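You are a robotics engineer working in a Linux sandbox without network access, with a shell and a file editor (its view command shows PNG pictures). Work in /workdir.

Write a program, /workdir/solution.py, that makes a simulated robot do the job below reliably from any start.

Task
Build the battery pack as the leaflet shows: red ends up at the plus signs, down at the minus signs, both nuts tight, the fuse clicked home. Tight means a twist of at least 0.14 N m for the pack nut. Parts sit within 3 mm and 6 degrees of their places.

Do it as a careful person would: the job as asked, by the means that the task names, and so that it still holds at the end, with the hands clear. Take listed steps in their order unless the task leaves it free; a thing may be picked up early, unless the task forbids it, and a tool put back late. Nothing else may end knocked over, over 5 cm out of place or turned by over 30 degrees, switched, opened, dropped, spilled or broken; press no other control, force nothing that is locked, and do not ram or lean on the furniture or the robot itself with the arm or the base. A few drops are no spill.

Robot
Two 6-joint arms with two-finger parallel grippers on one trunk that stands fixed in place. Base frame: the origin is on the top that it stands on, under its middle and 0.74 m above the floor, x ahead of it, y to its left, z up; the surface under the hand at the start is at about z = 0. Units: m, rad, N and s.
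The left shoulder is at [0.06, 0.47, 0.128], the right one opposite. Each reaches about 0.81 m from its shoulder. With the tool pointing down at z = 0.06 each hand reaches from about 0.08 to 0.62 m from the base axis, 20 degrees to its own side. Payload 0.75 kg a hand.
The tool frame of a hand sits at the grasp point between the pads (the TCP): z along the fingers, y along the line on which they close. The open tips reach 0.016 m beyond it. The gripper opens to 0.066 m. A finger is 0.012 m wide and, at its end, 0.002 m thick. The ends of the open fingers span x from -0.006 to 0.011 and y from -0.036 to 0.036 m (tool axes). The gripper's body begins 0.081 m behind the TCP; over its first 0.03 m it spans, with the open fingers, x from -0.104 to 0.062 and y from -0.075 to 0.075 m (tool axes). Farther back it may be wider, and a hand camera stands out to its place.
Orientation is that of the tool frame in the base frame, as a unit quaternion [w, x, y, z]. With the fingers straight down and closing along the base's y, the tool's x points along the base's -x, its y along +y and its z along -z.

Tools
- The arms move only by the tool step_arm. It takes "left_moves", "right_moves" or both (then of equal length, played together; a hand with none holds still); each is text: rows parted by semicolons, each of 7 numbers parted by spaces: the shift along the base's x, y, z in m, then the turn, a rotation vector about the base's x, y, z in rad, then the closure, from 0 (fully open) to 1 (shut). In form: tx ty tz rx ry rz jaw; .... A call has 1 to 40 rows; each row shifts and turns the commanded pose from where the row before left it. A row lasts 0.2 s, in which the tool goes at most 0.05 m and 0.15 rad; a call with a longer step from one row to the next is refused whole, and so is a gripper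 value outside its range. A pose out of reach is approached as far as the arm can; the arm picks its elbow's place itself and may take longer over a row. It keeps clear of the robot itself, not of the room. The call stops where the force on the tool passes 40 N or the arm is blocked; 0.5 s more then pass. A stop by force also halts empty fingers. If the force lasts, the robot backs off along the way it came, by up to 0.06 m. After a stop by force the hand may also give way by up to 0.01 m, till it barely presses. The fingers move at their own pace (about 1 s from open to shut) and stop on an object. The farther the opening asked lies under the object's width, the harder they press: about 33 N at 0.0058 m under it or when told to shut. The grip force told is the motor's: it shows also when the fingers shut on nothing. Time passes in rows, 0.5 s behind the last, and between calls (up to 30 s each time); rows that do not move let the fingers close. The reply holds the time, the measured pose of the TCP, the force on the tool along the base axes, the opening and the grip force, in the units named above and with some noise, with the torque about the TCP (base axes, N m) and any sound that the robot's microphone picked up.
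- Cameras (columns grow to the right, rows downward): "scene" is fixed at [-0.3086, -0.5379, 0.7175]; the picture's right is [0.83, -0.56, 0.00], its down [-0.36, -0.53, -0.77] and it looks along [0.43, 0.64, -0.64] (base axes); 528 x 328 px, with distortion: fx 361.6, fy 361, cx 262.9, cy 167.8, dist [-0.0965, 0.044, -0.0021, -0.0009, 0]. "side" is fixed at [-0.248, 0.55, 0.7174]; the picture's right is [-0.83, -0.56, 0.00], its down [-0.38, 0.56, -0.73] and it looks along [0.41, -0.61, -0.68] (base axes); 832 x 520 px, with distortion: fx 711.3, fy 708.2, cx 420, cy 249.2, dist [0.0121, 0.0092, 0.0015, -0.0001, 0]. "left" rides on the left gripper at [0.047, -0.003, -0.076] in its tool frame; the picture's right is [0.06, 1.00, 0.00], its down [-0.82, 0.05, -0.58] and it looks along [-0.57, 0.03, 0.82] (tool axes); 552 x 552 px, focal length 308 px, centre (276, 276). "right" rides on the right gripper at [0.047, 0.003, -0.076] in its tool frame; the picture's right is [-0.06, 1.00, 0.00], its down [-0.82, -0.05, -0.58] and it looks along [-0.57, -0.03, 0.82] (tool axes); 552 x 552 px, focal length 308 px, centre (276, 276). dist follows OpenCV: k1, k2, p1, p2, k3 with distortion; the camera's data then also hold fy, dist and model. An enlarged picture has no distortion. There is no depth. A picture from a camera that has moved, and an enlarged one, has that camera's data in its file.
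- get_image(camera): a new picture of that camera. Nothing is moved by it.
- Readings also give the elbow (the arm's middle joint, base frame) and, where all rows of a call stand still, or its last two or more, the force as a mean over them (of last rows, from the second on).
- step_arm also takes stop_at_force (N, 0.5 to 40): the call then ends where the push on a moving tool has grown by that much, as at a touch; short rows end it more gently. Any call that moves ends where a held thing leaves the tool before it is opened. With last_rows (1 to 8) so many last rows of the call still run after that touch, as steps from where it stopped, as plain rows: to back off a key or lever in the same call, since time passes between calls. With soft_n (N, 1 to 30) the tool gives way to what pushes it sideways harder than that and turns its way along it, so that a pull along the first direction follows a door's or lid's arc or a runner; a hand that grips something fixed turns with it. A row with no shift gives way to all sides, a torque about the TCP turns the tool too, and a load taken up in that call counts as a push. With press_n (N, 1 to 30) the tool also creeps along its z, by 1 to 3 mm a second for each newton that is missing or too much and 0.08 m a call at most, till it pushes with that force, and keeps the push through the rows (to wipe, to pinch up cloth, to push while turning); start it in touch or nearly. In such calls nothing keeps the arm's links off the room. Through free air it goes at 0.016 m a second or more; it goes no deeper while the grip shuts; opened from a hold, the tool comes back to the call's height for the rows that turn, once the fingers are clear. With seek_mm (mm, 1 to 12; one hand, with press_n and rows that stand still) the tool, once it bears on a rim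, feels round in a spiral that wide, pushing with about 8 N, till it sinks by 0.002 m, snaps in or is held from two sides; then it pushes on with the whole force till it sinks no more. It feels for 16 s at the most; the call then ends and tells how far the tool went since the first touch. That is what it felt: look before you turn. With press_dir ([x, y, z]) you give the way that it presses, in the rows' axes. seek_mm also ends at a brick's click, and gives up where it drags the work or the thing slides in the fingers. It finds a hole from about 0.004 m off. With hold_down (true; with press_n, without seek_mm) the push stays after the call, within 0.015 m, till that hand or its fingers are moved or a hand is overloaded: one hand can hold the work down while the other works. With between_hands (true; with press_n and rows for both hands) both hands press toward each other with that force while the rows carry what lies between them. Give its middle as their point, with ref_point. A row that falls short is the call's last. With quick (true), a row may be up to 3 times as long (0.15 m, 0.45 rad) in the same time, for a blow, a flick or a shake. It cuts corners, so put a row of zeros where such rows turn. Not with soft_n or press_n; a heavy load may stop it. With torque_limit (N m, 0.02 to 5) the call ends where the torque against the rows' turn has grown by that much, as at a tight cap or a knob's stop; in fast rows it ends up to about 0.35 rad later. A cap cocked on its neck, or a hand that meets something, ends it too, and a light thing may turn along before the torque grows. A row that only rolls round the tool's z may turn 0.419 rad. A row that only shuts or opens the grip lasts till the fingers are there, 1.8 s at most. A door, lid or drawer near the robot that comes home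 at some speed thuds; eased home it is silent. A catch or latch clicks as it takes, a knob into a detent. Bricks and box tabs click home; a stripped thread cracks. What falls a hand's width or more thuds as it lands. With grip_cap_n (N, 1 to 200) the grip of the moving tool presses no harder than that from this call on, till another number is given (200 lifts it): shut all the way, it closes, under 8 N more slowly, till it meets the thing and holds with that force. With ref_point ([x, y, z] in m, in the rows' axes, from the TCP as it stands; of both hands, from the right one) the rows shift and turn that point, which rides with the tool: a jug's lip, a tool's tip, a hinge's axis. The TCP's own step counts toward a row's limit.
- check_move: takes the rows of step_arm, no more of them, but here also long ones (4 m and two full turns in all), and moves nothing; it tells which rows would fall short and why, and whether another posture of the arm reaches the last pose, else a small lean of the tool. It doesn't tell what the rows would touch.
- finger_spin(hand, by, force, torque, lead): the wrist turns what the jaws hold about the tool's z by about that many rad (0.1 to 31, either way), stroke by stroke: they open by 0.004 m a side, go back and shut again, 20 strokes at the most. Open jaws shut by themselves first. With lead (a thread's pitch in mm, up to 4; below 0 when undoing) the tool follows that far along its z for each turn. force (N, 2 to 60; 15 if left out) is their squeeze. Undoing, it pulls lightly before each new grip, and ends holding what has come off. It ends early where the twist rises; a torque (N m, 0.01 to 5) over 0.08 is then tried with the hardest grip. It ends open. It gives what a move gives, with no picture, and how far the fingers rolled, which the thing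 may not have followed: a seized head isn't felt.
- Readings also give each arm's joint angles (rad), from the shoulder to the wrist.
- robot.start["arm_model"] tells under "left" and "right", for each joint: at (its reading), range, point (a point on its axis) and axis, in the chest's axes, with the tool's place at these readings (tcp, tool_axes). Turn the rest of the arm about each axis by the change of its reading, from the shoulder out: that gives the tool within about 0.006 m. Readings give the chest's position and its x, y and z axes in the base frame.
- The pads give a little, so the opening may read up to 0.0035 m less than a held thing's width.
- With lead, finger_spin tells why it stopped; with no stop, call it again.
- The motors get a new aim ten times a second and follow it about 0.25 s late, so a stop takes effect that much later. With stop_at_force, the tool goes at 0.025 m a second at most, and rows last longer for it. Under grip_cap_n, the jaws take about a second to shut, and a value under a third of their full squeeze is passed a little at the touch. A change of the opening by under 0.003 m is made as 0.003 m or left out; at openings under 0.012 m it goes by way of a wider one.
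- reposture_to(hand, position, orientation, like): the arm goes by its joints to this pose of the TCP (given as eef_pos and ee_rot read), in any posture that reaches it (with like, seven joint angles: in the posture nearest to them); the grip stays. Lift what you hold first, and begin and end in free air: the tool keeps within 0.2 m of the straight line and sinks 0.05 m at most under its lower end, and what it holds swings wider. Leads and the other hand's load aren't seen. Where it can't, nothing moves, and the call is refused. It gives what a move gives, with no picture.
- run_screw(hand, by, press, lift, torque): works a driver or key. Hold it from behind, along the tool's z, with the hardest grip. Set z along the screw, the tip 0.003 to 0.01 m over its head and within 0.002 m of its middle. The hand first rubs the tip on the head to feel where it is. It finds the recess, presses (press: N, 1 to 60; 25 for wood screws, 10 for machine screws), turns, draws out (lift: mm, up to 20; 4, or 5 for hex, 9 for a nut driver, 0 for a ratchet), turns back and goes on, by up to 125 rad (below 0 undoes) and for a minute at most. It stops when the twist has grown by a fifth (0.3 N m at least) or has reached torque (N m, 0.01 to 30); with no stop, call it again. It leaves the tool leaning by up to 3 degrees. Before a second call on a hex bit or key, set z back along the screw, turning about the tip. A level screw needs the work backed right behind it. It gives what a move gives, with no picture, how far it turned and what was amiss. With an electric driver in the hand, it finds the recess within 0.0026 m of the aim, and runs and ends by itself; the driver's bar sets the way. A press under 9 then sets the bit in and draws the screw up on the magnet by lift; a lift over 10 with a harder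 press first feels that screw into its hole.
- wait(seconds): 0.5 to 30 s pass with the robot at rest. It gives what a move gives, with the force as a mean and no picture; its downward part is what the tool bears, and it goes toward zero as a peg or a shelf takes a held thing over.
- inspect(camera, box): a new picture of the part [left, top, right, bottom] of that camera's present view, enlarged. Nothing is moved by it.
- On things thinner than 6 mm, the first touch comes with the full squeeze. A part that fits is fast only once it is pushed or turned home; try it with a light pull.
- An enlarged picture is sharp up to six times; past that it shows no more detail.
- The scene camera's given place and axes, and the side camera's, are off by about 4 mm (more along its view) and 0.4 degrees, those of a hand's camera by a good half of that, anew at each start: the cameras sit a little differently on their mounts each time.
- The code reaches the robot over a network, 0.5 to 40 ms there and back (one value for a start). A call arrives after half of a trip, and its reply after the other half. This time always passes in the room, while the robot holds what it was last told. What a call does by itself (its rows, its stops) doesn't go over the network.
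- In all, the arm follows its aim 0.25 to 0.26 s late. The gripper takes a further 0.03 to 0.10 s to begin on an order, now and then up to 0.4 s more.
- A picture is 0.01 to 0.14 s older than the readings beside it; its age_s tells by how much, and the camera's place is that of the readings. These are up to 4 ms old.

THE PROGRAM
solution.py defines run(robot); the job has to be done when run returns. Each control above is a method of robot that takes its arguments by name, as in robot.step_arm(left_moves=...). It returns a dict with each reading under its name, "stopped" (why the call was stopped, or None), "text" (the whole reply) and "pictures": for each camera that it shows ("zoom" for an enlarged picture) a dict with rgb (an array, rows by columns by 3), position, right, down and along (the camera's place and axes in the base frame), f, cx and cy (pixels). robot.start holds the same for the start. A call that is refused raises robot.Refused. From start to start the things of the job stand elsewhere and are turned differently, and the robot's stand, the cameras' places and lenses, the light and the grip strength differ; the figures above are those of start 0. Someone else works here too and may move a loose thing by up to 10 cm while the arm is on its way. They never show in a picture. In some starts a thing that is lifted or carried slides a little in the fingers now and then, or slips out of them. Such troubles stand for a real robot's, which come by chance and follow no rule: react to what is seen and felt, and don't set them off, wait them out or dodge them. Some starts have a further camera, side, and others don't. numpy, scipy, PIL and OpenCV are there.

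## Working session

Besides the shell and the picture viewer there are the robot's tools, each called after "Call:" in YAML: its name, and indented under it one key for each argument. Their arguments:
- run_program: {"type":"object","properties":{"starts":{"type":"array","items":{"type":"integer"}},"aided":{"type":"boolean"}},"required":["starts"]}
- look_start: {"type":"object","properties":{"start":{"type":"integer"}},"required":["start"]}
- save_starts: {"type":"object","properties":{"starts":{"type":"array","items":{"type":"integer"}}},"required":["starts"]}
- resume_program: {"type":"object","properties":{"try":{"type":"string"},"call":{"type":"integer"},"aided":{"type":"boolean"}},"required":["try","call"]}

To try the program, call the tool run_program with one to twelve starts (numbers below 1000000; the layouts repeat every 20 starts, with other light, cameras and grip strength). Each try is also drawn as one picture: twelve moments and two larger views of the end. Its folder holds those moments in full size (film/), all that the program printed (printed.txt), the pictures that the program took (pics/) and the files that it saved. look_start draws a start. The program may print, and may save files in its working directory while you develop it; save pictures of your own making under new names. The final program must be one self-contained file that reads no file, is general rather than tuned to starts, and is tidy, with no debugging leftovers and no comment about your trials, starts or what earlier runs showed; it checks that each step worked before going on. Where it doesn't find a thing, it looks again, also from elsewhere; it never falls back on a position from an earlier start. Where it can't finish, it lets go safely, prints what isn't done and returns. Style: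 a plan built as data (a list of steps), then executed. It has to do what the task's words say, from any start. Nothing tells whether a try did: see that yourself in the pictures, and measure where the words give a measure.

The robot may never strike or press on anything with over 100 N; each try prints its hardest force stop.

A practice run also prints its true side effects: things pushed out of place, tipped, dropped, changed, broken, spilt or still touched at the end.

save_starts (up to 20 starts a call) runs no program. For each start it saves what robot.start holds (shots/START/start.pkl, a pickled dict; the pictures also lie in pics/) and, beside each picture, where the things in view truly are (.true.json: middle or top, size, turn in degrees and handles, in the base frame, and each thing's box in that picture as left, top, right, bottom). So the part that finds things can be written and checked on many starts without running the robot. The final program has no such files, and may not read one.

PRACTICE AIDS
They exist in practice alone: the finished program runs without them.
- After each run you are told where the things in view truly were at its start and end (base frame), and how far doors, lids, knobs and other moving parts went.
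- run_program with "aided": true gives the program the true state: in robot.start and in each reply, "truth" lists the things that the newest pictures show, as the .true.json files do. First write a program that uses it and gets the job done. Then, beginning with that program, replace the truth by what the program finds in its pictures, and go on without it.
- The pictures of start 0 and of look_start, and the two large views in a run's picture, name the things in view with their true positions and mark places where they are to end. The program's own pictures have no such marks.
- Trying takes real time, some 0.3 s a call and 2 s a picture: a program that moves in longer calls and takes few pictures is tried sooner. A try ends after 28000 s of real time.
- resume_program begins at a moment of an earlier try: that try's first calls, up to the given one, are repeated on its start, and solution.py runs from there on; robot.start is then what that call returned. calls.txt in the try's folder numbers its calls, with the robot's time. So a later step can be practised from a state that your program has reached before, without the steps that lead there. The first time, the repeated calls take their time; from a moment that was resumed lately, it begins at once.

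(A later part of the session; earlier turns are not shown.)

```bash
cd /workdir/dev; cat src/f_parts* hook.py build.py
```

```text
# ---------------------------------------------------------------- the parts (mm, each in its own frame)

SOCKETS = [(x, y) for y in (12, -12) for x in (0, -24, 24)]
POSTS = [(-52, 0), (52, 0)]
ON_SIDE, ON_FACE, OVER = rot(90 * DEG * EY), rot(90 * DEG * EX), rot(180 * DEG * EX)

# Colours as ranges of hue (degrees) with the least saturation.
HUES = {"red": (-22, 14, 0.3), "orange": (14, 38, 0.3), "yellow": (36, 64, 0.3), "green": (105, 165, 0.42),
        "blue": (203, 250, 0.38)}


def is_plus(x, y):
    return (x == 0) == (y > 0)


def post_end(x, y, start):
    return Rod(x, y, (start, 92.2), 2.47, ANY, (), 1), disc(x, y, 93.6, 1.56, ANY, 1)


def holder_shape():
    pieces = [bevelled((-62, 62), (-30, 30), (0, 8), 1.6, DARK, foot=False)]
    for x, y in SOCKETS:
        rim, paint, side = *((RED_RIM, RED) if is_plus(x, y) else (BLUE_RIM, BLUE)), np.sign(y)
        label = [(x + dx, 26.33 * side, z) for dx, z in ((-9.25, 9.85), (9.25, 9.85), (9.25, 25.9), (-9.25, 25.9))]
        pieces += [Rod(x, y, (6, 26.7), 12.1), disc(x, y, 28, 12.18, rim, 3), disc(x, y, 26.8, 9.2, minus(rim), 3),
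                   polygon(label, paint, 4, side * EY)]
    for x, y in POSTS:
        pieces += [Rod(x, y, (20, 74), 3.4, ANY, (), 3), *post_end(x, y, 76)]
    return Shape(*pieces, box((-36, 36), (-26, -24.5), (6, 27.9)), box((-36, 36), (24.5, 26), (6, 27.9)))


def cell_shape():
    return Shape(Rod(0, 0, (-31.35, 9.3), 9.1, GREEN, (0,)), Rod(0, 0, (9.3, 31.15), 9.1, RED, (1,)), band(9.3, 9.1, RED),
                 disc(0, 0, 31.85, 6.98, minus(RED)), disc(0, 0, -32.5, 6.83, minus(GREEN)))


def plate_shape():
    strips = [patch((x - 5.2, x + 5.2), (-18.2, 18.2), 0.2, NOT_BLUE) for x in (-24, 0, 24)]
    dots = [disc(x, y, 0.4, 2.84, YELLOW) for x, y in SOCKETS]
    holes = [disc(x, y, 0, 2.8, NOT_BLUE, 1) for x, y in POSTS]
    return Shape(box((-62, 62), (-27, 27), (-3.2, 0), BLUE), box((-36, 36), (-24, 24), (-9.5, -3.2)), *strips, *dots, *holes)


def board_shape():
    chips = [box((x - 5, x + 5), (y - 4, y + 4), (0, 2), NOT_GREEN, 2) for x in (-29, 29) for y in (-11, 11)]
    holes = [disc(x, y, 0, 2.97, ANY, 1) for x, y in POSTS]
    return Shape(box((-62, 62), (-21, 21), (-1.5, 0), GREEN), box((-11.55, 11.55), (-13.65, -4.35), (0, 9), NOT_GREEN, 2),
                 box((-7.5, 7.5), (9, 17), (0, 9), YELLOW, 2), *chips, *holes)


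def nut_shape():
    return Shape(Rod(0, 0, (-10.1, 0), 9.62, RED, gap=1.5), Rod(0, 0, (-13, -10.1), 6), disc(0, 0, 0, 2.76, (-1, 0.3, 0.3), 0.8))


def fuse_shape():
    return Shape(bevelled((-9.45, 9.45), (-2.5, 2.5), (-12, 0), 0.75, ORANGE, 1), box((-7.5, 7.5), (-0.4, 0.4), (-20, -12)))


def tray_shape(x, y, *fittings):
    rims = [box(xs, ys, (0, 9)) for side in (-1, 1)
            for xs, ys in (((side * x, side * (x - 3)), (-y, y)), ((-x, x), (side * y, side * (y - 3))))]
    return Shape(box((-x, x), (-y, y), (0, 4)), *rims, *fittings, patch((-x, x), (-y, y), 9.2, WHITE, 6))


def leaflet_shape():
    face = [(0, -210, 0), (178, -210, 256), (178, 210, 256), (0, 210, 0)]
    return Shape(Solid(face + [(193, -210, 0), (193, 210, 0)]), polygon(np.array(face) - (0.5, 0, 0), WHITE, 10))


def lying(z, matrix=np.eye(3), turns=1, arc=360, middle=0):
    """The poses in which a thing rests at a height (mm), at so many turns about the vertical."""
    yaws = middle + arc * ((np.arange(turns) + 0.5) / turns - 0.5)
    return [pose((0, 0, z * MM), rot(yaw * DEG * EZ) @ matrix) for yaw in yaws]


class Grasp:
    """A way to hold a thing: the fingers pass point going along approach, by depth, and close on width (all mm)."""

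    def __init__(self, point, approach, closing, depth, width, gap, middle=PAD_MIDDLE / MM, cost=0.0):
        across = np.cross(closing, approach)
        self.pose = pose((np.array(point) + approach * (depth - TIP / MM) - across * middle) * MM,
                         np.c_[across, closing, approach])
        self.depth, self.width, self.cost = depth * MM, width * MM, cost
        self.opening = min(OPENING, (width + 2 * gap) * MM)


def around(count):
    return [rot(2 * np.pi * k / count * EZ) for k in range(count)]


def cell_grasps():
    ends = [Grasp((0, 0, 32.5 * end), -end * EZ, spin @ EY, 13, 18, 5, 2) for end in (1, -1) for spin in around(24)]
    sides = [Grasp((0, 0, along), spin @ about_y(lean * DEG) @ EX, way * spin @ EY, 6, 18, 6, cost=2 + abs(lean) / 30)
             for spin in around(12) for way in (1, -1) for along, lean in ((-12, 0), (12, 0), (-16, -30), (16, 30))]
    return ends + sides


def grasps_across(points, depth, width, gap):
    """From above, closing along y, either way round; the first point is the best."""
    return [Grasp(point, -EZ, way * EY, depth, width, gap, cost=0.3 * bool(rank))
            for rank, point in enumerate(points) for way in (1, -1)]


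class Kind:
    """What a kind of thing looks like, how it lies and how it is held.

    It is sought where its colours show at mark, within reach of that, in each of its rests; it may be rise higher or
    lower than such a rest and lean by so many degrees. Turned about its z by a turn over folds it is the same.
    """

    def __init__(self, name, shape, rests, count=1, colours="", mark=(0, 0, 0), reach=0, rise=1.0, lean=0.2, folds=1,
                 grasps=()):
        self.name, self.shape, self.rests, self.count, self.colours = name, shape, rests, count, colours.split()
        self.mark, self.reach, self.spread = np.array(mark) * MM, reach * MM, (30, 30, rise, lean, lean, 20)
        self.turns, self.grasps = [pose(matrix=spin) for spin in around(folds)], grasps
        self.skin, self.round = shape.skin(4 * MM) if grasps else None, folds > 2

    def joined(self, part, T):
        """This kind with a part fixed to it; a wide part, which covers it, is from then on what it is found by."""
        whole, wide = copy.copy(self), part.shape.radius > 0.05
        whole.shape = Shape(*self.shape.pieces, Placed(part.shape, T, wide))
        if wide:
            whole.colours, whole.mark, whole.reach = part.colours, apply(T, part.mark), part.reach
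        return whole


LEAFLET = Kind("leaflet", leaflet_shape(), [lying(0, turns=9, arc=36)])
CELL_TRAY = Kind("cell tray", tray_shape(80, 85, *(Rod(x, y, (4, 18), 12.5) for x in (-35, 35) for y in (-50, 0, 50))),
                 [lying(0, turns=15, arc=75)])
LID_TRAY = Kind("lid tray", tray_shape(105, 90, box((-79, -69), (-62, -38), (4, 12)),
                                       *(box((-28, 3), (y - 2.5, y + 2.5), (4, 16)) for y in (-35, 35))),
                [lying(0, turns=15, arc=75)])
HOLDER = Kind("holder", holder_shape(), [lying(0, turns=36)], 1, "red blue", (0, 0, 25), 30, 0.7,
              grasps=[Grasp((way * x, 0, 26), -EZ, way * EY, 12, 52, 7, cost=cost)
                      for way in (1, -1) for x, cost in ((18, 0), (-24, 0.5))])
CELL = Kind("cell", cell_shape(), [lying(35), lying(11, ON_SIDE, 24), lying(33, OVER)], 6, "red", (0, 0, 25), 12, 2.5, 3, 24, cell_grasps())
PLATE = Kind("plate", plate_shape(), [lying(14, turns=24, arc=180)], 1, "blue", (0, 0, 0), 40, 2.5, 3, 2,
             grasps_across([(x, 0, 0) for x in (0, -20, 20)], 6.5, 54, 6))
BOARD = Kind("board", board_shape(), [lying(14, turns=36)], 1, "yellow", (0, 13, 7), 8, 5, 8,
             grasps=grasps_across([(0, 1.7, 9)], 7, 30.7, 5))
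NUT = Kind("nut", nut_shape(), [lying(16)], 2, "red", (0, 0, -3), 8, 2.5, 12, 24,
           [Grasp((0, 0, 0), -EZ, spin @ EY, 8, 20, 4, 0) for spin in around(24)])
FUSE = Kind("fuse", fuse_shape(), [lying(24, turns=18, arc=180)], 1, "orange", (0, 0, -3), 6, 1, 1.5, 2,
            grasps_across([(0, 0, 0)], 8, 5, 5))
WHITE_THINGS, LOOSE = (LEAFLET, LID_TRAY, CELL_TRAY), (CELL, BOARD, PLATE, NUT, FUSE)
FIXTURES = Shape(Rod(0, 0, (0, 45), 58), Rod(0, 0, (45, 115), 42),
                 Solid([(x + dx, dy, z) for x, z in ((0, 110), (-300, 500)) for dx in (-30, 30) for dy in (-25, 25)]),
                 *(Rod(60, y, zs, radius) for y in (-470, 470) for zs, radius in (((0, 15), 108), ((15, 190), 70))))


# ---- dev harness
import pickle, time
np.set_printoptions(precision=2, suppress=True, linewidth=200)
_LOG = dict(calls=[], views=[], t=0, n=0)
def trace(*a):
    with open('trace.txt', 'a') as f: print(f"[{_LOG['n']:3d} {_LOG['t']:5.0f}]", *[round(float(x), 3) if isinstance(x, (float, np.floating)) else x for x in a], file=f)
def keep(label, view, items, **more):
    ok = cv2.imencode('.png', view.rgb.astype(np.uint8)[:, :, ::-1])[1].tobytes()
    _LOG['views'].append(dict(label=label, n=_LOG['n'], rgb=ok, f=view.f, cx=view.centre[0] + .5, cy=view.centre[1] + .5, camera=view.camera,
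        items=[(T, [a for a in find_edges(view, s, T, 2)]) for s, T in items], cover=[T for _, T in view.cover], width=getattr(view, 'width', .066), **more))
class _Proxy:
    def __init__(s, r): s._r = r; s.start = r.start; s.Refused = r.Refused; s.truth = r.start.get('truth')
    def __getattr__(s, name):
        def f(**k):
            r = getattr(s._r, name)(**k); _LOG['n'] += 1; _LOG['t'] = r.get('time', _LOG['t'])
            if r.get('truth'): s.truth = r['truth']
            _LOG['calls'].append(dict(name=name, args=k, reply={a: b for a, b in r.items() if a != 'pictures'}))
            extra = [l for l in r['text'].split('\n') if not l.startswith(('time', 'left_', 'right_', 'left joints', 'right joints', 'chest'))]
            if name not in ('get_image', 'inspect') and (extra or r['stopped']): trace('   >>', name, r['stopped'], extra)
            return r
        return f
_run = run
def run(robot):
    t0 = time.time()
    try: _run(_Proxy(robot))
    finally:
        pickle.dump(_LOG, open('log.pkl', 'wb')); trace('real', time.time() - t0, 'cpu', time.process_time())
def truth(robot, name):
    return [t for t in robot.truth if t['name'] == name]

import io, base64
class _P(pickle.Pickler):
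    def persistent_id(s, o):
        if isinstance(o, _Proxy): return 'robot'
        if isinstance(o, Kind) and o in _KINDS: return ('kind', _KINDS.index(o))
        if isinstance(o, Grasp):
            for i, k in enumerate(_KINDS):
                if o in k.grasps: return ('grasp', i, k.grasps.index(o))
        if isinstance(o, type) and o.__name__ in globals() and globals()[o.__name__] is o and o.__module__ == Kind.__module__: return ('class', o.__name__)
    def reducer_override(s, o):
        if type(o).__module__ == Kind.__module__ and not isinstance(o, type) and hasattr(o, '__dict__') and not callable(o): return (object.__new__, (type(o),), o.__dict__)
        return NotImplemented
_KINDS = [*WHITE_THINGS, HOLDER, *LOOSE]
def checkpoint(job, number, words):
    trace('==== step', number, words)
    reply, job.reply = job.reply, None; f = io.BytesIO(); _P(f).dump((job, number)); job.reply = reply
    _LOG.setdefault('states', {})[number] = (_LOG['n'], f.getvalue())
    pickle.dump(_LOG, open('log.pkl', 'wb'))
def load_state(data, robot):
    class U(pickle.Unpickler):
        def persistent_load(s, p): return robot if p == 'robot' else globals()[p[1]] if p[0] == 'class' else _KINDS[p[1]] if p[0] == 'kind' else _KINDS[p[1]].grasps[p[2]]
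    return U(io.BytesIO(data)).load()
def resumed(robot):
    if RESUME is None: return Job(robot), 0
    _LOG['n'] = RESUME[0]; job, number = load_state(base64.b64decode(RESUME[1]), robot); job.reply = robot.start
    return job, number

def say(job, arm, *w):
    r = job.reply; trace('  ', *w, 'F', r[arm.side + '_force'], 'w', arm.width, 'tip', apply(inv(job.holder.pose) @ arm.tool, (0, 0, TIP)) / MM, 'lean', arm.tool[:2, 2] / DEG, 'lag', (arm.aimed - arm.read) / DEG)
def truly(job, *names): return [(t['name'][-6:], [round(1000 * c) for c in t['centre']], t['yaw'], t['tilt']) for t in job.robot.truth or () if any(n in t['name'] for n in names)]
def log_lag(arm, before, ways):
    _LOG.setdefault('lags', []).append(dict(n=_LOG['n'], side=arm.side, before=before, ways=ways, read=arm.read.copy(), joints=arm.joints, aimed=arm.aimed.copy(), aim=arm.aim.copy(), bias=arm.bias.copy(), lead=arm.lead(arm.joints, ways)))
import glob,sys,re,os,pickle,base64
# build.py [extra.py ...] [final] [last=N] [from=RUN:STEP]
here=os.path.dirname(os.path.abspath(__file__))
final='final' in sys.argv; opt=dict(a.split('=') for a in sys.argv[1:] if '=' in a)
parts=[open(f).read().strip('\n') for f in sorted(glob.glob(here+'/src/*.py'))]+[open(here+'/'+f).read() for f in sys.argv[1:] if f.endswith('.py')]
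s='\n\n\n'.join(parts)+'\n'
if final: s=''.join(l for l in s.splitlines(True) if not l.rstrip().endswith('#dev'))
else:
    R=None
    if 'from' in opt:
        run,step=opt['from'].split(':'); d=glob.glob(here+'/../runs/'+run+'*')[0]; n,data=pickle.load(open(d+'/log.pkl','rb'))['states'][int(step)]; R=(n,base64.b64encode(data).decode()); print('resume',os.path.basename(d),'call',n)
    s+=open(here+'/hook.py').read()+f"LAST={opt.get('last')}\nRESUME={R!r}\n"
compile(s,'solution.py','exec'); open(here+'/../solution.py','w').write(s); print(len(s.splitlines()),'lines')
```

```bash
cd /workdir/dev; python build.py; cat src/d_body* src/e_arm*
```

```text
2072 lines
# ---------------------------------------------------------------- the robot's body

JOINTS = [0, 1, 3, 4, 5, 6]
LOWEST = np.array([-3.0, -1.75, 0.1, -2.88, 0.33, -2.88])
HIGHEST = np.array([3.0, 1.16, 3.04, 2.88, 2.05, 2.88])
UPPER_ARM, FOREARM, HAND = np.array([0.05955, 0, 0.3]), 0.3, 0.1997
OPENING = 0.066
TIP = 0.016
PAD_MIDDLE = 0.0034
MOUNTS = {"left": nudge([0.047, -0.003, -0.076, -0.49044, -0.46129, 1.45982]),
          "right": nudge([0.047, 0.003, -0.076, -0.46907, -0.49763, 1.57467])}


def about_y(angle):
    c, s = np.cos(angle), np.sin(angle)
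    return np.array([[c, 0, s], [0, 1, 0], [-s, 0, c]])


def about_z(angle):
    c, s = np.cos(angle), np.sin(angle)
    return np.array([[c, -s, 0], [s, c, 0], [0, 0, 1]])


class Chain:
    """Kinematics of one arm: waist, shoulder, elbow, forearm roll, wrist pitch, wrist roll."""

    def __init__(self, side):
        self.sign = 1 if side == "left" else -1
        self.shoulder = np.array([0.06, 0.47 * self.sign, 0.128])

    def frames(self, q):
        """The tool's pose, and a point on each joint's axis with that axis."""
        upper = about_z(-self.sign * q[0]) @ about_y(q[1])
        fore = upper @ about_y(q[2])
        hand = fore @ about_z(-self.sign * q[3]) @ about_y(q[4])
        elbow = self.shoulder + upper @ UPPER_ARM
        wrist = elbow + FOREARM * fore[:, 2]
        points = np.array([self.shoulder, self.shoulder, elbow, wrist, wrist, wrist])
        axes = np.array([-self.sign * EZ, upper[:, 1], upper[:, 1], -self.sign * fore[:, 2], hand[:, 1],
                         -self.sign * hand[:, 2]])
        return pose(wrist + HAND * hand[:, 2], hand @ about_z(-self.sign * q[5])), points, axes

    def tool(self, q):
        return self.frames(q)[0]

    def jacobian(self, q, point=(0, 0, 0)):
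        T, points, axes = self.frames(q)
        return np.vstack([np.cross(axes, apply(T, point) - points).T, axes.T])

    def solve(self, T):
        """The joint angles for this pose, with the elbow up and the wrist bent forward, or None."""
        wrist = T[:3, 3] - HAND * T[:3, 2] - self.shoulder
        upper, bend = norm(UPPER_ARM), np.arctan2(UPPER_ARM[0], UPPER_ARM[2])
        cosine = (wrist @ wrist - upper ** 2 - FOREARM ** 2) / (2 * upper * FOREARM)
        if abs(cosine) > 0.96:
            return None
        heading, fold = np.arctan2(wrist[1], wrist[0]), np.arccos(cosine)
        lift = np.arctan2(norm(wrist[:2]), wrist[2]) - np.arctan2(FOREARM * np.sin(fold), upper + FOREARM * cosine)
        rest = (about_z(heading) @ about_y(lift + fold)).T @ T[:3, :3]
        first, pitch = np.arctan2(rest[1, 2], rest[0, 2]), np.arccos(np.clip(rest[2, 2], -1, 1))
        last = yaw_of((about_z(first) @ about_y(pitch)).T @ rest)
        q = np.array([-self.sign * heading, lift - bend, fold + bend, -self.sign * first, pitch, -self.sign * last])
        return q if np.all((q > LOWEST) & (q < HIGHEST)) else None

    def gravity(self, q):
        """A rough measure of the weight's torque on each joint (N m)."""
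        T, points, axes = self.frames(q)
        masses = ((0.7, (points[1] + points[2]) / 2, 2), (0.7, (points[2] + points[3]) / 2, 3),
                  (0.7, apply(T, (0, 0, -0.12)), 6))
        return sum(np.sum(np.cross(at - points, -9.81 * mass * EZ) * axes, axis=1) * (np.arange(6) < carriers)
                   for mass, at, carriers in masses)

    def strain(self, q):
        """How awkward a posture is: it grows near the ends of the joints' ranges and of the arm's reach."""
        spare = np.minimum(q - LOWEST, HIGHEST - q)
        return float(np.sum(np.clip(1 - spare / 0.3, 0, 1) ** 2) + np.clip((1.2 - q[2]) / 0.5, 0, 2) ** 2)


def finger_corners(width):
    """The corners of the three lengths of each finger (mm, tool frame)."""
    levels = ((16, -2, 9, 0, 2.5), (-14, -13.5, 15, 2.7, 15.5), (-38, -19, 20, 5.5, 28), (-81, -25, 28, 7, 42))
    rings = [[(x, y, z) for x in (x0, x1) for y in (y0, y1)] for z, x0, x1, y0, y1 in levels]
    return [(np.array(a + b) + (0, width / MM / 2, 0)) * (1, side, 1)
            for side in (-1, 1) for a, b in zip(rings, rings[1:])]


PALM = [box((-40, 40), (-75, 75), (-120, -81)), box((-108, -40), (-24, 24), (-150, -81)),
        box((35, 65), (-15, 15), (-110, -68)), box((-40, 40), (-40, 40), (-230, -120))]


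class Hand:
    """A hand at one opening: its shape, what its fingers hide, and its skin with the room that each point needs."""

    made = {}

    def __init__(self, width):
        fingers = [Solid(corners) for corners in finger_corners(width)]
        self.shape = Shape(*fingers, *PALM)
        self.cover = Shape(*(Solid(c + 1.2 * np.sign(c - c.mean(0))) for c in finger_corners(width)))
        self.skin = np.vstack([piece.skin(gap * MM) for piece, gap in zip(self.shape.solids, (2.5, 5, 8) * 2 + (10,) * 4)])
        self.room = np.clip(0.08 * (0.006 - self.skin[:, 2]), 0, 0.008)

    @classmethod
    def at(cls, width):
        key = int(round(width / MM))
        if key not in cls.made:
            cls.made[key] = cls(key * MM)
        return cls.made[key]


def finger_edges(width):
    """The edges of the finger ends that a hand's camera sees against whatever lies behind."""
    rows = []
    for side in (-1, 1):
        near, far, back, outer, root = ((x * MM, side * (width / 2 + y * MM), z * MM) for x, y, z in (
            (8.4, 0, 16), (-1.5, 0, 16), (-12.7, 3.2, -14), (8.4, 2.06, 16), (14.4, 14.9, -14)))
        rows += [straight_edge(near, far, -EZ, DARK, 0.7 * MM), straight_edge(far, back, EX + side * EY, DARK, 1.5 * MM),
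                 straight_edge(outer, root, -EX - EZ, DARK, 1.5 * MM)]
    return Shape(Mark(np.vstack(rows)))
# ---------------------------------------------------------------- moving the arms

FAST, STEADY, SLOW = (0.036, 0.13), (0.016, 0.08), (0.004, 0.03)
STILL = np.array([0.015, 0.02, 0.03, 0.04, 0.04, 0.08]) * DEG
# A joint trails its aim by its friction, which grows with the weight that it bears, and sags under that weight.
FRICTION = np.array([0.11, 0.6, 0.58, 0.09, 0.21, 0.17]) * DEG
FRICTION_BY_WEIGHT = np.array([0, 0.095, -0.065, -0.052, 0.188, 0]) * DEG
SAG = np.array([0, -0.252, -0.115, -0.822, -0.4, 0]) * DEG
STIFFNESS = np.array([43, 265, 227, 10.4, 37, 10.4])
JOINT_SCATTER, AIM_SCATTER = np.full(6, 0.07 * DEG), np.r_[np.array([0.5, 0.5, 1.0]) * MM, [0.1 * DEG] * 3]


class Trouble(Exception):
    """Something did not go as planned."""


def told_camera(picture):
    axes = np.array([picture[name] for name in ("right", "down", "along")]).T
    return pose(picture["position"], Rotation.from_matrix(axes).as_matrix())


class Arm:
    """One arm. Its joints trail their aims, so each aim leads its joint; a Kalman filter keeps track of the aim."""

    def __init__(self, robot, side):
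        self.side, self.chain = side, Chain(side)
        self.offsets, self.mount, self.jaw = np.zeros(6), MOUNTS[side], 0.0
        self.load, self.grasp, self.grip = None, None, np.eye(4)
        lens = robot.start["pictures"][side]
        self.focus, self.centre, self.size = lens["f"], (lens["cx"], lens["cy"]), np.array(lens["rgb"].shape[1::-1])
        self.note(robot.start)
        self.told_mount = inv(self.chain.tool(self.read)) @ told_camera(lens)
        self.resync()

    def note(self, reply):
        w, x, y, z = reply[self.side + "_ee_rot"]
        self.read, self.width = np.array(reply[self.side + "_joint angles"])[JOINTS], reply[self.side + "_gripper_width"]
        self.locate(pose(reply[self.side + "_eef_pos"], Rotation.from_quat([x, y, z, w]).as_matrix()))

    def locate(self, told):
        """Refine the joints' readings by the tool's pose, which is told more finely."""
        trust = np.repeat([10.0, 0.7], 3)
        slopes = trust[:, None] * self.chain.jacobian(self.read)
        error = trust * gap_between(self.chain.tool(self.read), told)
        self.read = self.read + np.linalg.solve(slopes.T @ slopes + np.eye(6), slopes.T @ error)
        if self.load:
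            self.load.pose = self.tool @ self.grip

    def resync(self):
        """Take it that the aim just holds the arm where it stands, as it does after a call that the robot steered."""
        self.bias, self.ways = np.zeros(6), np.zeros(6)
        self.aimed = self.read + self.lead(self.joints, self.ways)
        self.aim = self.chain.tool(self.aimed)
        self.doubt = np.diag(np.r_[within((1.5, 1.5, 4), (0.5, 0.5, 0.5)), JOINT_SCATTER] ** 2)

    @property
    def joints(self):
        return self.read + self.offsets

    @property
    def tool(self):
        return self.chain.tool(self.joints)

    @property
    def camera(self):
        return self.tool @ self.mount

    @property
    def rolled(self):
        """The wrist's roll, counted in the way that tightens a nut."""
        return -self.chain.sign * self.read[5]

    def outlook(self, tool, cover):
        """A blank picture from this hand's camera at a tool pose, which tells what would be in sight."""
        blank = dict(rgb=np.zeros((*self.size[::-1], 1)), f=self.focus, cx=self.centre[0], cy=self.centre[1])
        return View(blank, tool @ self.mount, [(Hand.at(self.width).cover, tool), *cover])

    def lead(self, q, ways):
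        """How far the aims have to be ahead of joints that move in these ways."""
        weight = self.chain.gravity(q)
        return self.bias + SAG * weight + ways * (FRICTION + FRICTION_BY_WEIGHT * np.abs(weight))

    def line(self, goal, start=None):
        """Joint angles along the straight way to a pose, or None where it is out of reach."""
        path = [self.joints if start is None else start]
        here = self.chain.tool(path[0])
        way = gap_between(here, goal)
        count = int(max(norm(way[:3]) / 0.01, norm(way[3:]) / 0.08)) + 1
        for share in np.arange(1, count + 1) / count:
            q = self.chain.solve(between(here, goal, share))
            if q is None or np.abs(q - path[-1]).max() > 0.6:
                return None
            path.append(q)
        return path

    def sweep(self, goal, start=None):
        """Joint angles along the way to other joint angles."""
        start = self.joints if start is None else start
        return list(np.linspace(start, goal, int(np.abs(goal - start).max() / 0.05) + 2))

    def aims_for(self, path, pace):
        """One aim for each row, easing in and out, and the way in which each joint moves last."""
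        path, tools = np.array(path), [self.chain.tool(q) for q in path]
        steps = [gap_between(a, b) for a, b in zip(tools, tools[1:])]
        rows = np.r_[0, np.cumsum([max(norm(s[:3]) / pace[0], norm(s[3:]) / pace[1], 1e-9) for s in steps])]
        speeds = np.r_[0.5, np.ones(int(np.ceil(rows[-1] - 1.2))), 0.5, 0.2] if rows[-1] > 0.7 else np.array([2.0, 1.0])
        marks = np.r_[0, np.cumsum(speeds)] * rows[-1] / speeds.sum()
        stops = np.stack([np.interp(marks, rows, column) for column in path.T], axis=1)
        ways = np.sign(np.diff(stops, axis=0)) * (np.ptp(stops, axis=0) > STILL)
        return [q - self.offsets + self.lead(q, way) for q, way in zip(stops[1:], ways)], ways[-1]

    def rows_for(self, aims):
        rows = []
        for q in aims:
            goal = self.chain.tool(q)
            way = gap_between(self.aim, goal)
            for left in range(int(max(norm(way[:3]) / 0.048, norm(way[3:]) / 0.145)) + 1, 0, -1):
                step = np.round(gap_between(self.aim, goal) / left, 4)
                self.aim = pose(self.aim[:3, 3] + step[:3], rot(step[3:]) @ self.aim[:3, :3])
                rows.append(step)
            self.aimed = q
        return rows

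    def scatter(self):
        """The covariance of where the joints come to rest."""
        slopes = np.linalg.inv(self.chain.jacobian(self.aimed)) * AIM_SCATTER
        return slopes @ slopes.T + np.diag(JOINT_SCATTER ** 2)

    def learn(self, before, ways):
        """Correct what is known of the aim, and of each joint's own bias, by where a move in free air has ended."""
        fading, used = np.exp(-norm(self.read - before) / 0.4 - 0.05), ways * (self.read - before) > 0.04 * DEG
        keeps, fresh = np.r_[np.ones(6), [fading] * 6], np.r_[np.zeros(6), (1 - fading ** 2) * JOINT_SCATTER ** 2]
        self.bias, self.doubt = fading * self.bias, np.outer(keeps, keeps) * self.doubt + np.diag(fresh)
        to_base = np.block([[np.eye(3), np.zeros((3, 3))], [np.zeros((3, 3)), self.aim[:3, :3]]])
        slopes = np.hstack([np.linalg.solve(self.chain.jacobian(self.aimed), to_base), -np.eye(6)])[used]
        gain = self.doubt @ slopes.T @ np.linalg.inv(slopes @ self.doubt @ slopes.T + self.scatter()[np.ix_(used, used)])
        step = gain @ (self.read + self.lead(self.joints, ways) - self.aimed)[used]
        log_lag(self, before, ways)  #dev
        self.doubt -= gain @ slopes @ self.doubt
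        self.aim = pose(self.aim[:3, 3] + step[:3], self.aim[:3, :3] @ rot(step[3:6]))
        self.bias += step[6:]

    def correction(self, goal, point, slack):
        """The step that brings a point of the tool to its place, with few joints moving and fewer turning round."""
        error = gap_between(self.tool @ pose(point), goal @ pose(point)) / slack
        slopes, scatter = self.chain.jacobian(self.joints, point) / slack[:, None], self.scatter()
        best = (np.inf, None)
        for used in map(np.array, itertools.product((0.0, 1.0), repeat=6)):
            some = slopes * used
            step = np.linalg.solve(some.T @ some + 25 * np.eye(6), some.T @ error)
            turning = np.diag((step * self.ways <= 0) * (0.15 * FRICTION) ** 2)
            cost = np.sum((error - some @ step) ** 2) + 0.6 * np.trace(some @ (scatter + turning) @ some.T)
            best = min(best, (cost, step), key=lambda pair: pair[0])
        return best[1]


class Body:
    """Both arms, and the calls that move them."""

    def __init__(self, robot):
        self.robot, self.reply = robot, robot.start
        self.left, self.right = self.arms = Arm(robot, "left"), Arm(robot, "right")

    def other(self, arm):
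        return self.right if arm is self.left else self.left

    def call(self, control, **arguments):
        try:
            self.reply = getattr(self.robot, control)(**arguments)
        except self.robot.Refused as refusal:
            raise Trouble(f"{control} was refused: {refusal}") from refusal
        for arm in self.arms:
            arm.note(self.reply)
        return self.reply

    def play(self, rows, **options):
        """Play rows (by arm) together; tells why they were stopped, if they were."""
        count = max(len(some) for some in rows.values())
        for first in range(0, count, 40):
            texts = {}
            for arm, some in rows.items():
                some = (list(some) + [np.zeros(6)] * count)[first:min(count, first + 40)]
                texts[arm.side + "_moves"] = ";".join(" ".join(f"{x:.4f}" for x in (*row, arm.jaw)) for row in some)
            reply = self.call("step_arm", **texts, **options)
            if reply["stopped"] or "out of reach" in reply["text"]:
                for arm in rows:
                    arm.resync()
                return reply["stopped"] or "out of reach"
        return None

    def follow(self, routes, pace=FAST, free=True):
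        """Move arms along routes (paths of joint angles, one after another); free: they touch nothing at the end."""
        rows, ends = {}, {}
        for arm, route in routes.items():
            plans = [arm.aims_for(path, pace) for path in route]
            rows[arm] = arm.rows_for([aim for aims, _ in plans for aim in aims]) + [np.zeros(6)] * (2 if pace is FAST else 1)
            ends[arm] = route[-1][0] - arm.offsets, plans[-1][1]
            arm.ways = np.where(plans[-1][1], plans[-1][1], arm.ways)
        stopped = self.play(rows)
        if stopped:
            raise Trouble(f"a move was stopped: {stopped}")
        for arm in routes if free else ():
            arm.learn(*ends[arm])

    def straight(self, arm, goal, pace=STEADY, free=True):
        path = arm.line(goal)
        if path is None:
            raise Trouble(f"the {arm.side} arm does not reach")
        self.follow({arm: [path]}, pace, free)

    def steer(self, arm, goal, point, slack, free=True):
        """One short step toward a pose; tells the shift and turn that a point of the tool then still lacks."""
        self.follow({arm: [[arm.joints, arm.joints + arm.correction(goal, point, slack)]]}, STEADY, free)
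        error = gap_between(arm.tool @ pose(point), goal @ pose(point))
        trace("     steer", error * np.repeat([1e3, 57.3], 3))  #dev
        return error

    def settle(self, arm, goal, point, slack, tries):
        """Correct the pose in free air till a point of the tool is at its place, within slack."""
        error = gap_between(arm.tool @ pose(point), goal @ pose(point))
        for _ in range(tries):
            if norm(error / slack) < 1.25:
                break
            error = self.steer(arm, goal, point, slack)
            if norm(error[:3]) > 0.007:
                raise Trouble(f"the {arm.side} hand is held up")

    def set_jaw(self, arm, width):
        self.roll(arm, width, 0)

    def roll(self, arm, width, angle, step=0.4, **options):
        """Bring the jaws to a width, then turn the hand about its own axis; tells why that was stopped, if it was."""
        arm.jaw, count = float(np.clip(1 - width / OPENING, 0, 1)), int(np.ceil(abs(angle) / step))
        row = np.r_[0, 0, 0, np.round(arm.aim[:3, 2] * angle / max(count, 1), 4)]
        arm.aim = pose(arm.aim[:3, 3], rot(row[3:] * count) @ arm.aim[:3, :3])
        arm.aimed = arm.aimed - np.r_[np.zeros(5), arm.chain.sign * angle]
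        return self.play({arm: [np.zeros(6)] + [row] * count + [np.zeros(6)] * bool(count)}, **options)

    def press(self, arm, forces):
        """Push straight down with each force (N) in turn till something is heard, then ease off; tells if it was."""
        give = -arm.chain.jacobian(arm.joints, (0, 0, TIP))[2] / STIFFNESS
        start, heard = arm.read + arm.lead(arm.joints, np.zeros(6)), False
        for force in forces:
            stopped = self.play({arm: arm.rows_for(np.linspace(arm.aimed, start + force * give, 3)[1:]) + [np.zeros(6)] * 3})
            heard = any(sound in self.reply["text"] for sound in ("snap", "click"))
            say(self, arm, "press", force, stopped)  #dev
            if stopped or heard or norm(self.reply[arm.side + "_force"]) > 33:
                break
        eased = arm.read + arm.lead(arm.joints, np.zeros(6)) + 6 * give
        self.play({arm: arm.rows_for(np.linspace(arm.aimed, eased, 4)[1:]) + [np.zeros(6)] * 2})
        say(self, arm, "eased")  #dev
        return heard

    def view(self, arm, points=None):
        """A picture from a hand's camera, enlarged to hold the given points."""
        box = None
        if points is not None:
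            local = apply(inv(arm.camera), points)
            depth = np.maximum(local[:, 2:], 0.01)
            pixels = np.clip(arm.centre + arm.focus * local[:, :2] / depth, 0, arm.size)
            least = max(arm.size.min() / 4, 0.085 * arm.focus / depth.mean())
            side = int(min(max(1.15 * np.ptp(pixels, axis=0).max() + 20, least), arm.size.min()))
            corner = np.clip((pixels.min(0) + pixels.max(0) - side) / 2, 0, arm.size - side).astype(int)
            if side < 0.85 * arm.size.min():
                box = [int(x) for x in (*corner, *(corner + side))]
        if box:
            picture = self.robot.inspect(camera=arm.side, box=box)["pictures"]["zoom"]
        else:
            picture = self.robot.get_image(camera=arm.side)["pictures"][arm.side]
        arm.locate(told_camera(picture) @ inv(arm.told_mount))
        return View(picture, arm.camera, [(Hand.at(each.width).cover if each is arm else Hand.at(each.width).shape,
                                           each.tool) for each in self.arms])


class Calibration:
    """Finds the arms' joint offsets and camera mounts from sightings of the fingers and of one standing thing."""

    SPREAD = np.r_[np.tile(np.r_[np.array([0.7, 0.7, 0.7, 4, 4, 4]) * DEG, [2.5 * MM] * 3, [0.25 * DEG] * 3], 2), 1, 1, 1]
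    FLOOR = np.diag(np.square([0.15 * MM] * 3 + [0.12 * DEG] * 3))

    def __init__(self, arms):
        self.arms, self.fingers, self.sightings = arms, [], []
        self.values = np.zeros(27)

    @property
    def thing(self):
        return flat(*self.values[24:26], 0, self.values[26])

    def weight(self, found):
        return np.linalg.inv(4 * np.linalg.inv(found.information + 1e-3 * np.eye(6)) + self.FLOOR)

    def has_fingers(self, arm):
        return any(sighting[0] is arm for sighting in self.fingers)

    def add_fingers(self, arm, view, found):
        self.fingers.append((arm, None, inv(view.camera) @ found.pose, self.weight(found)))

    def add(self, arm, view, found):
        if not self.sightings:
            self.values[24:] = *found.pose[:2, 3], yaw_of(found.pose)
        self.sightings.append((arm, arm.read, inv(view.camera) @ found.pose, self.weight(found)))

    def solve(self):
        """Fit all sightings and set the arms; tells the worst misfit, in standard deviations."""
        for turn in range(10):
            prior = np.r_[self.values[:24], 0, 0, 0]
            stiffness, pull, worst = np.diag(self.SPREAD ** -2), -prior / self.SPREAD ** 2, 0
            for arm, read, seen, weight in self.fingers + self.sightings:
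                first, slopes = 12 * self.arms.index(arm), np.zeros((6, 27))
                expected = inv(MOUNTS[arm.side] @ nudge(self.values[first + 6:first + 12]))
                if read is not None:
                    tool, points, axes = arm.chain.frames(read + self.values[first:first + 6])
                    expected = expected @ inv(tool) @ self.thing
                    slopes[:, first:first + 6] = -twists(self.thing, points, axes)
                    slopes[:3, 24:26], slopes[5, 26] = self.thing[:2, :3].T, 1
                slopes[:, first + 6:first + 12] = -carried(expected)
                error = six_of(inv(expected) @ seen)
                worst = max(worst, np.sqrt(error @ weight @ error))
                weight = weight / (1 + (error @ weight @ error) / 9 * (turn > 3))
                stiffness += slopes.T @ weight @ slopes
                pull += slopes.T @ weight @ error
            self.values += np.linalg.solve(stiffness, pull)
        for arm, values in zip(self.arms, self.values[:24].reshape(2, 12)):
            arm.offsets, arm.mount = values[:6].copy(), MOUNTS[arm.side] @ nudge(values[6:])
        return worst
```

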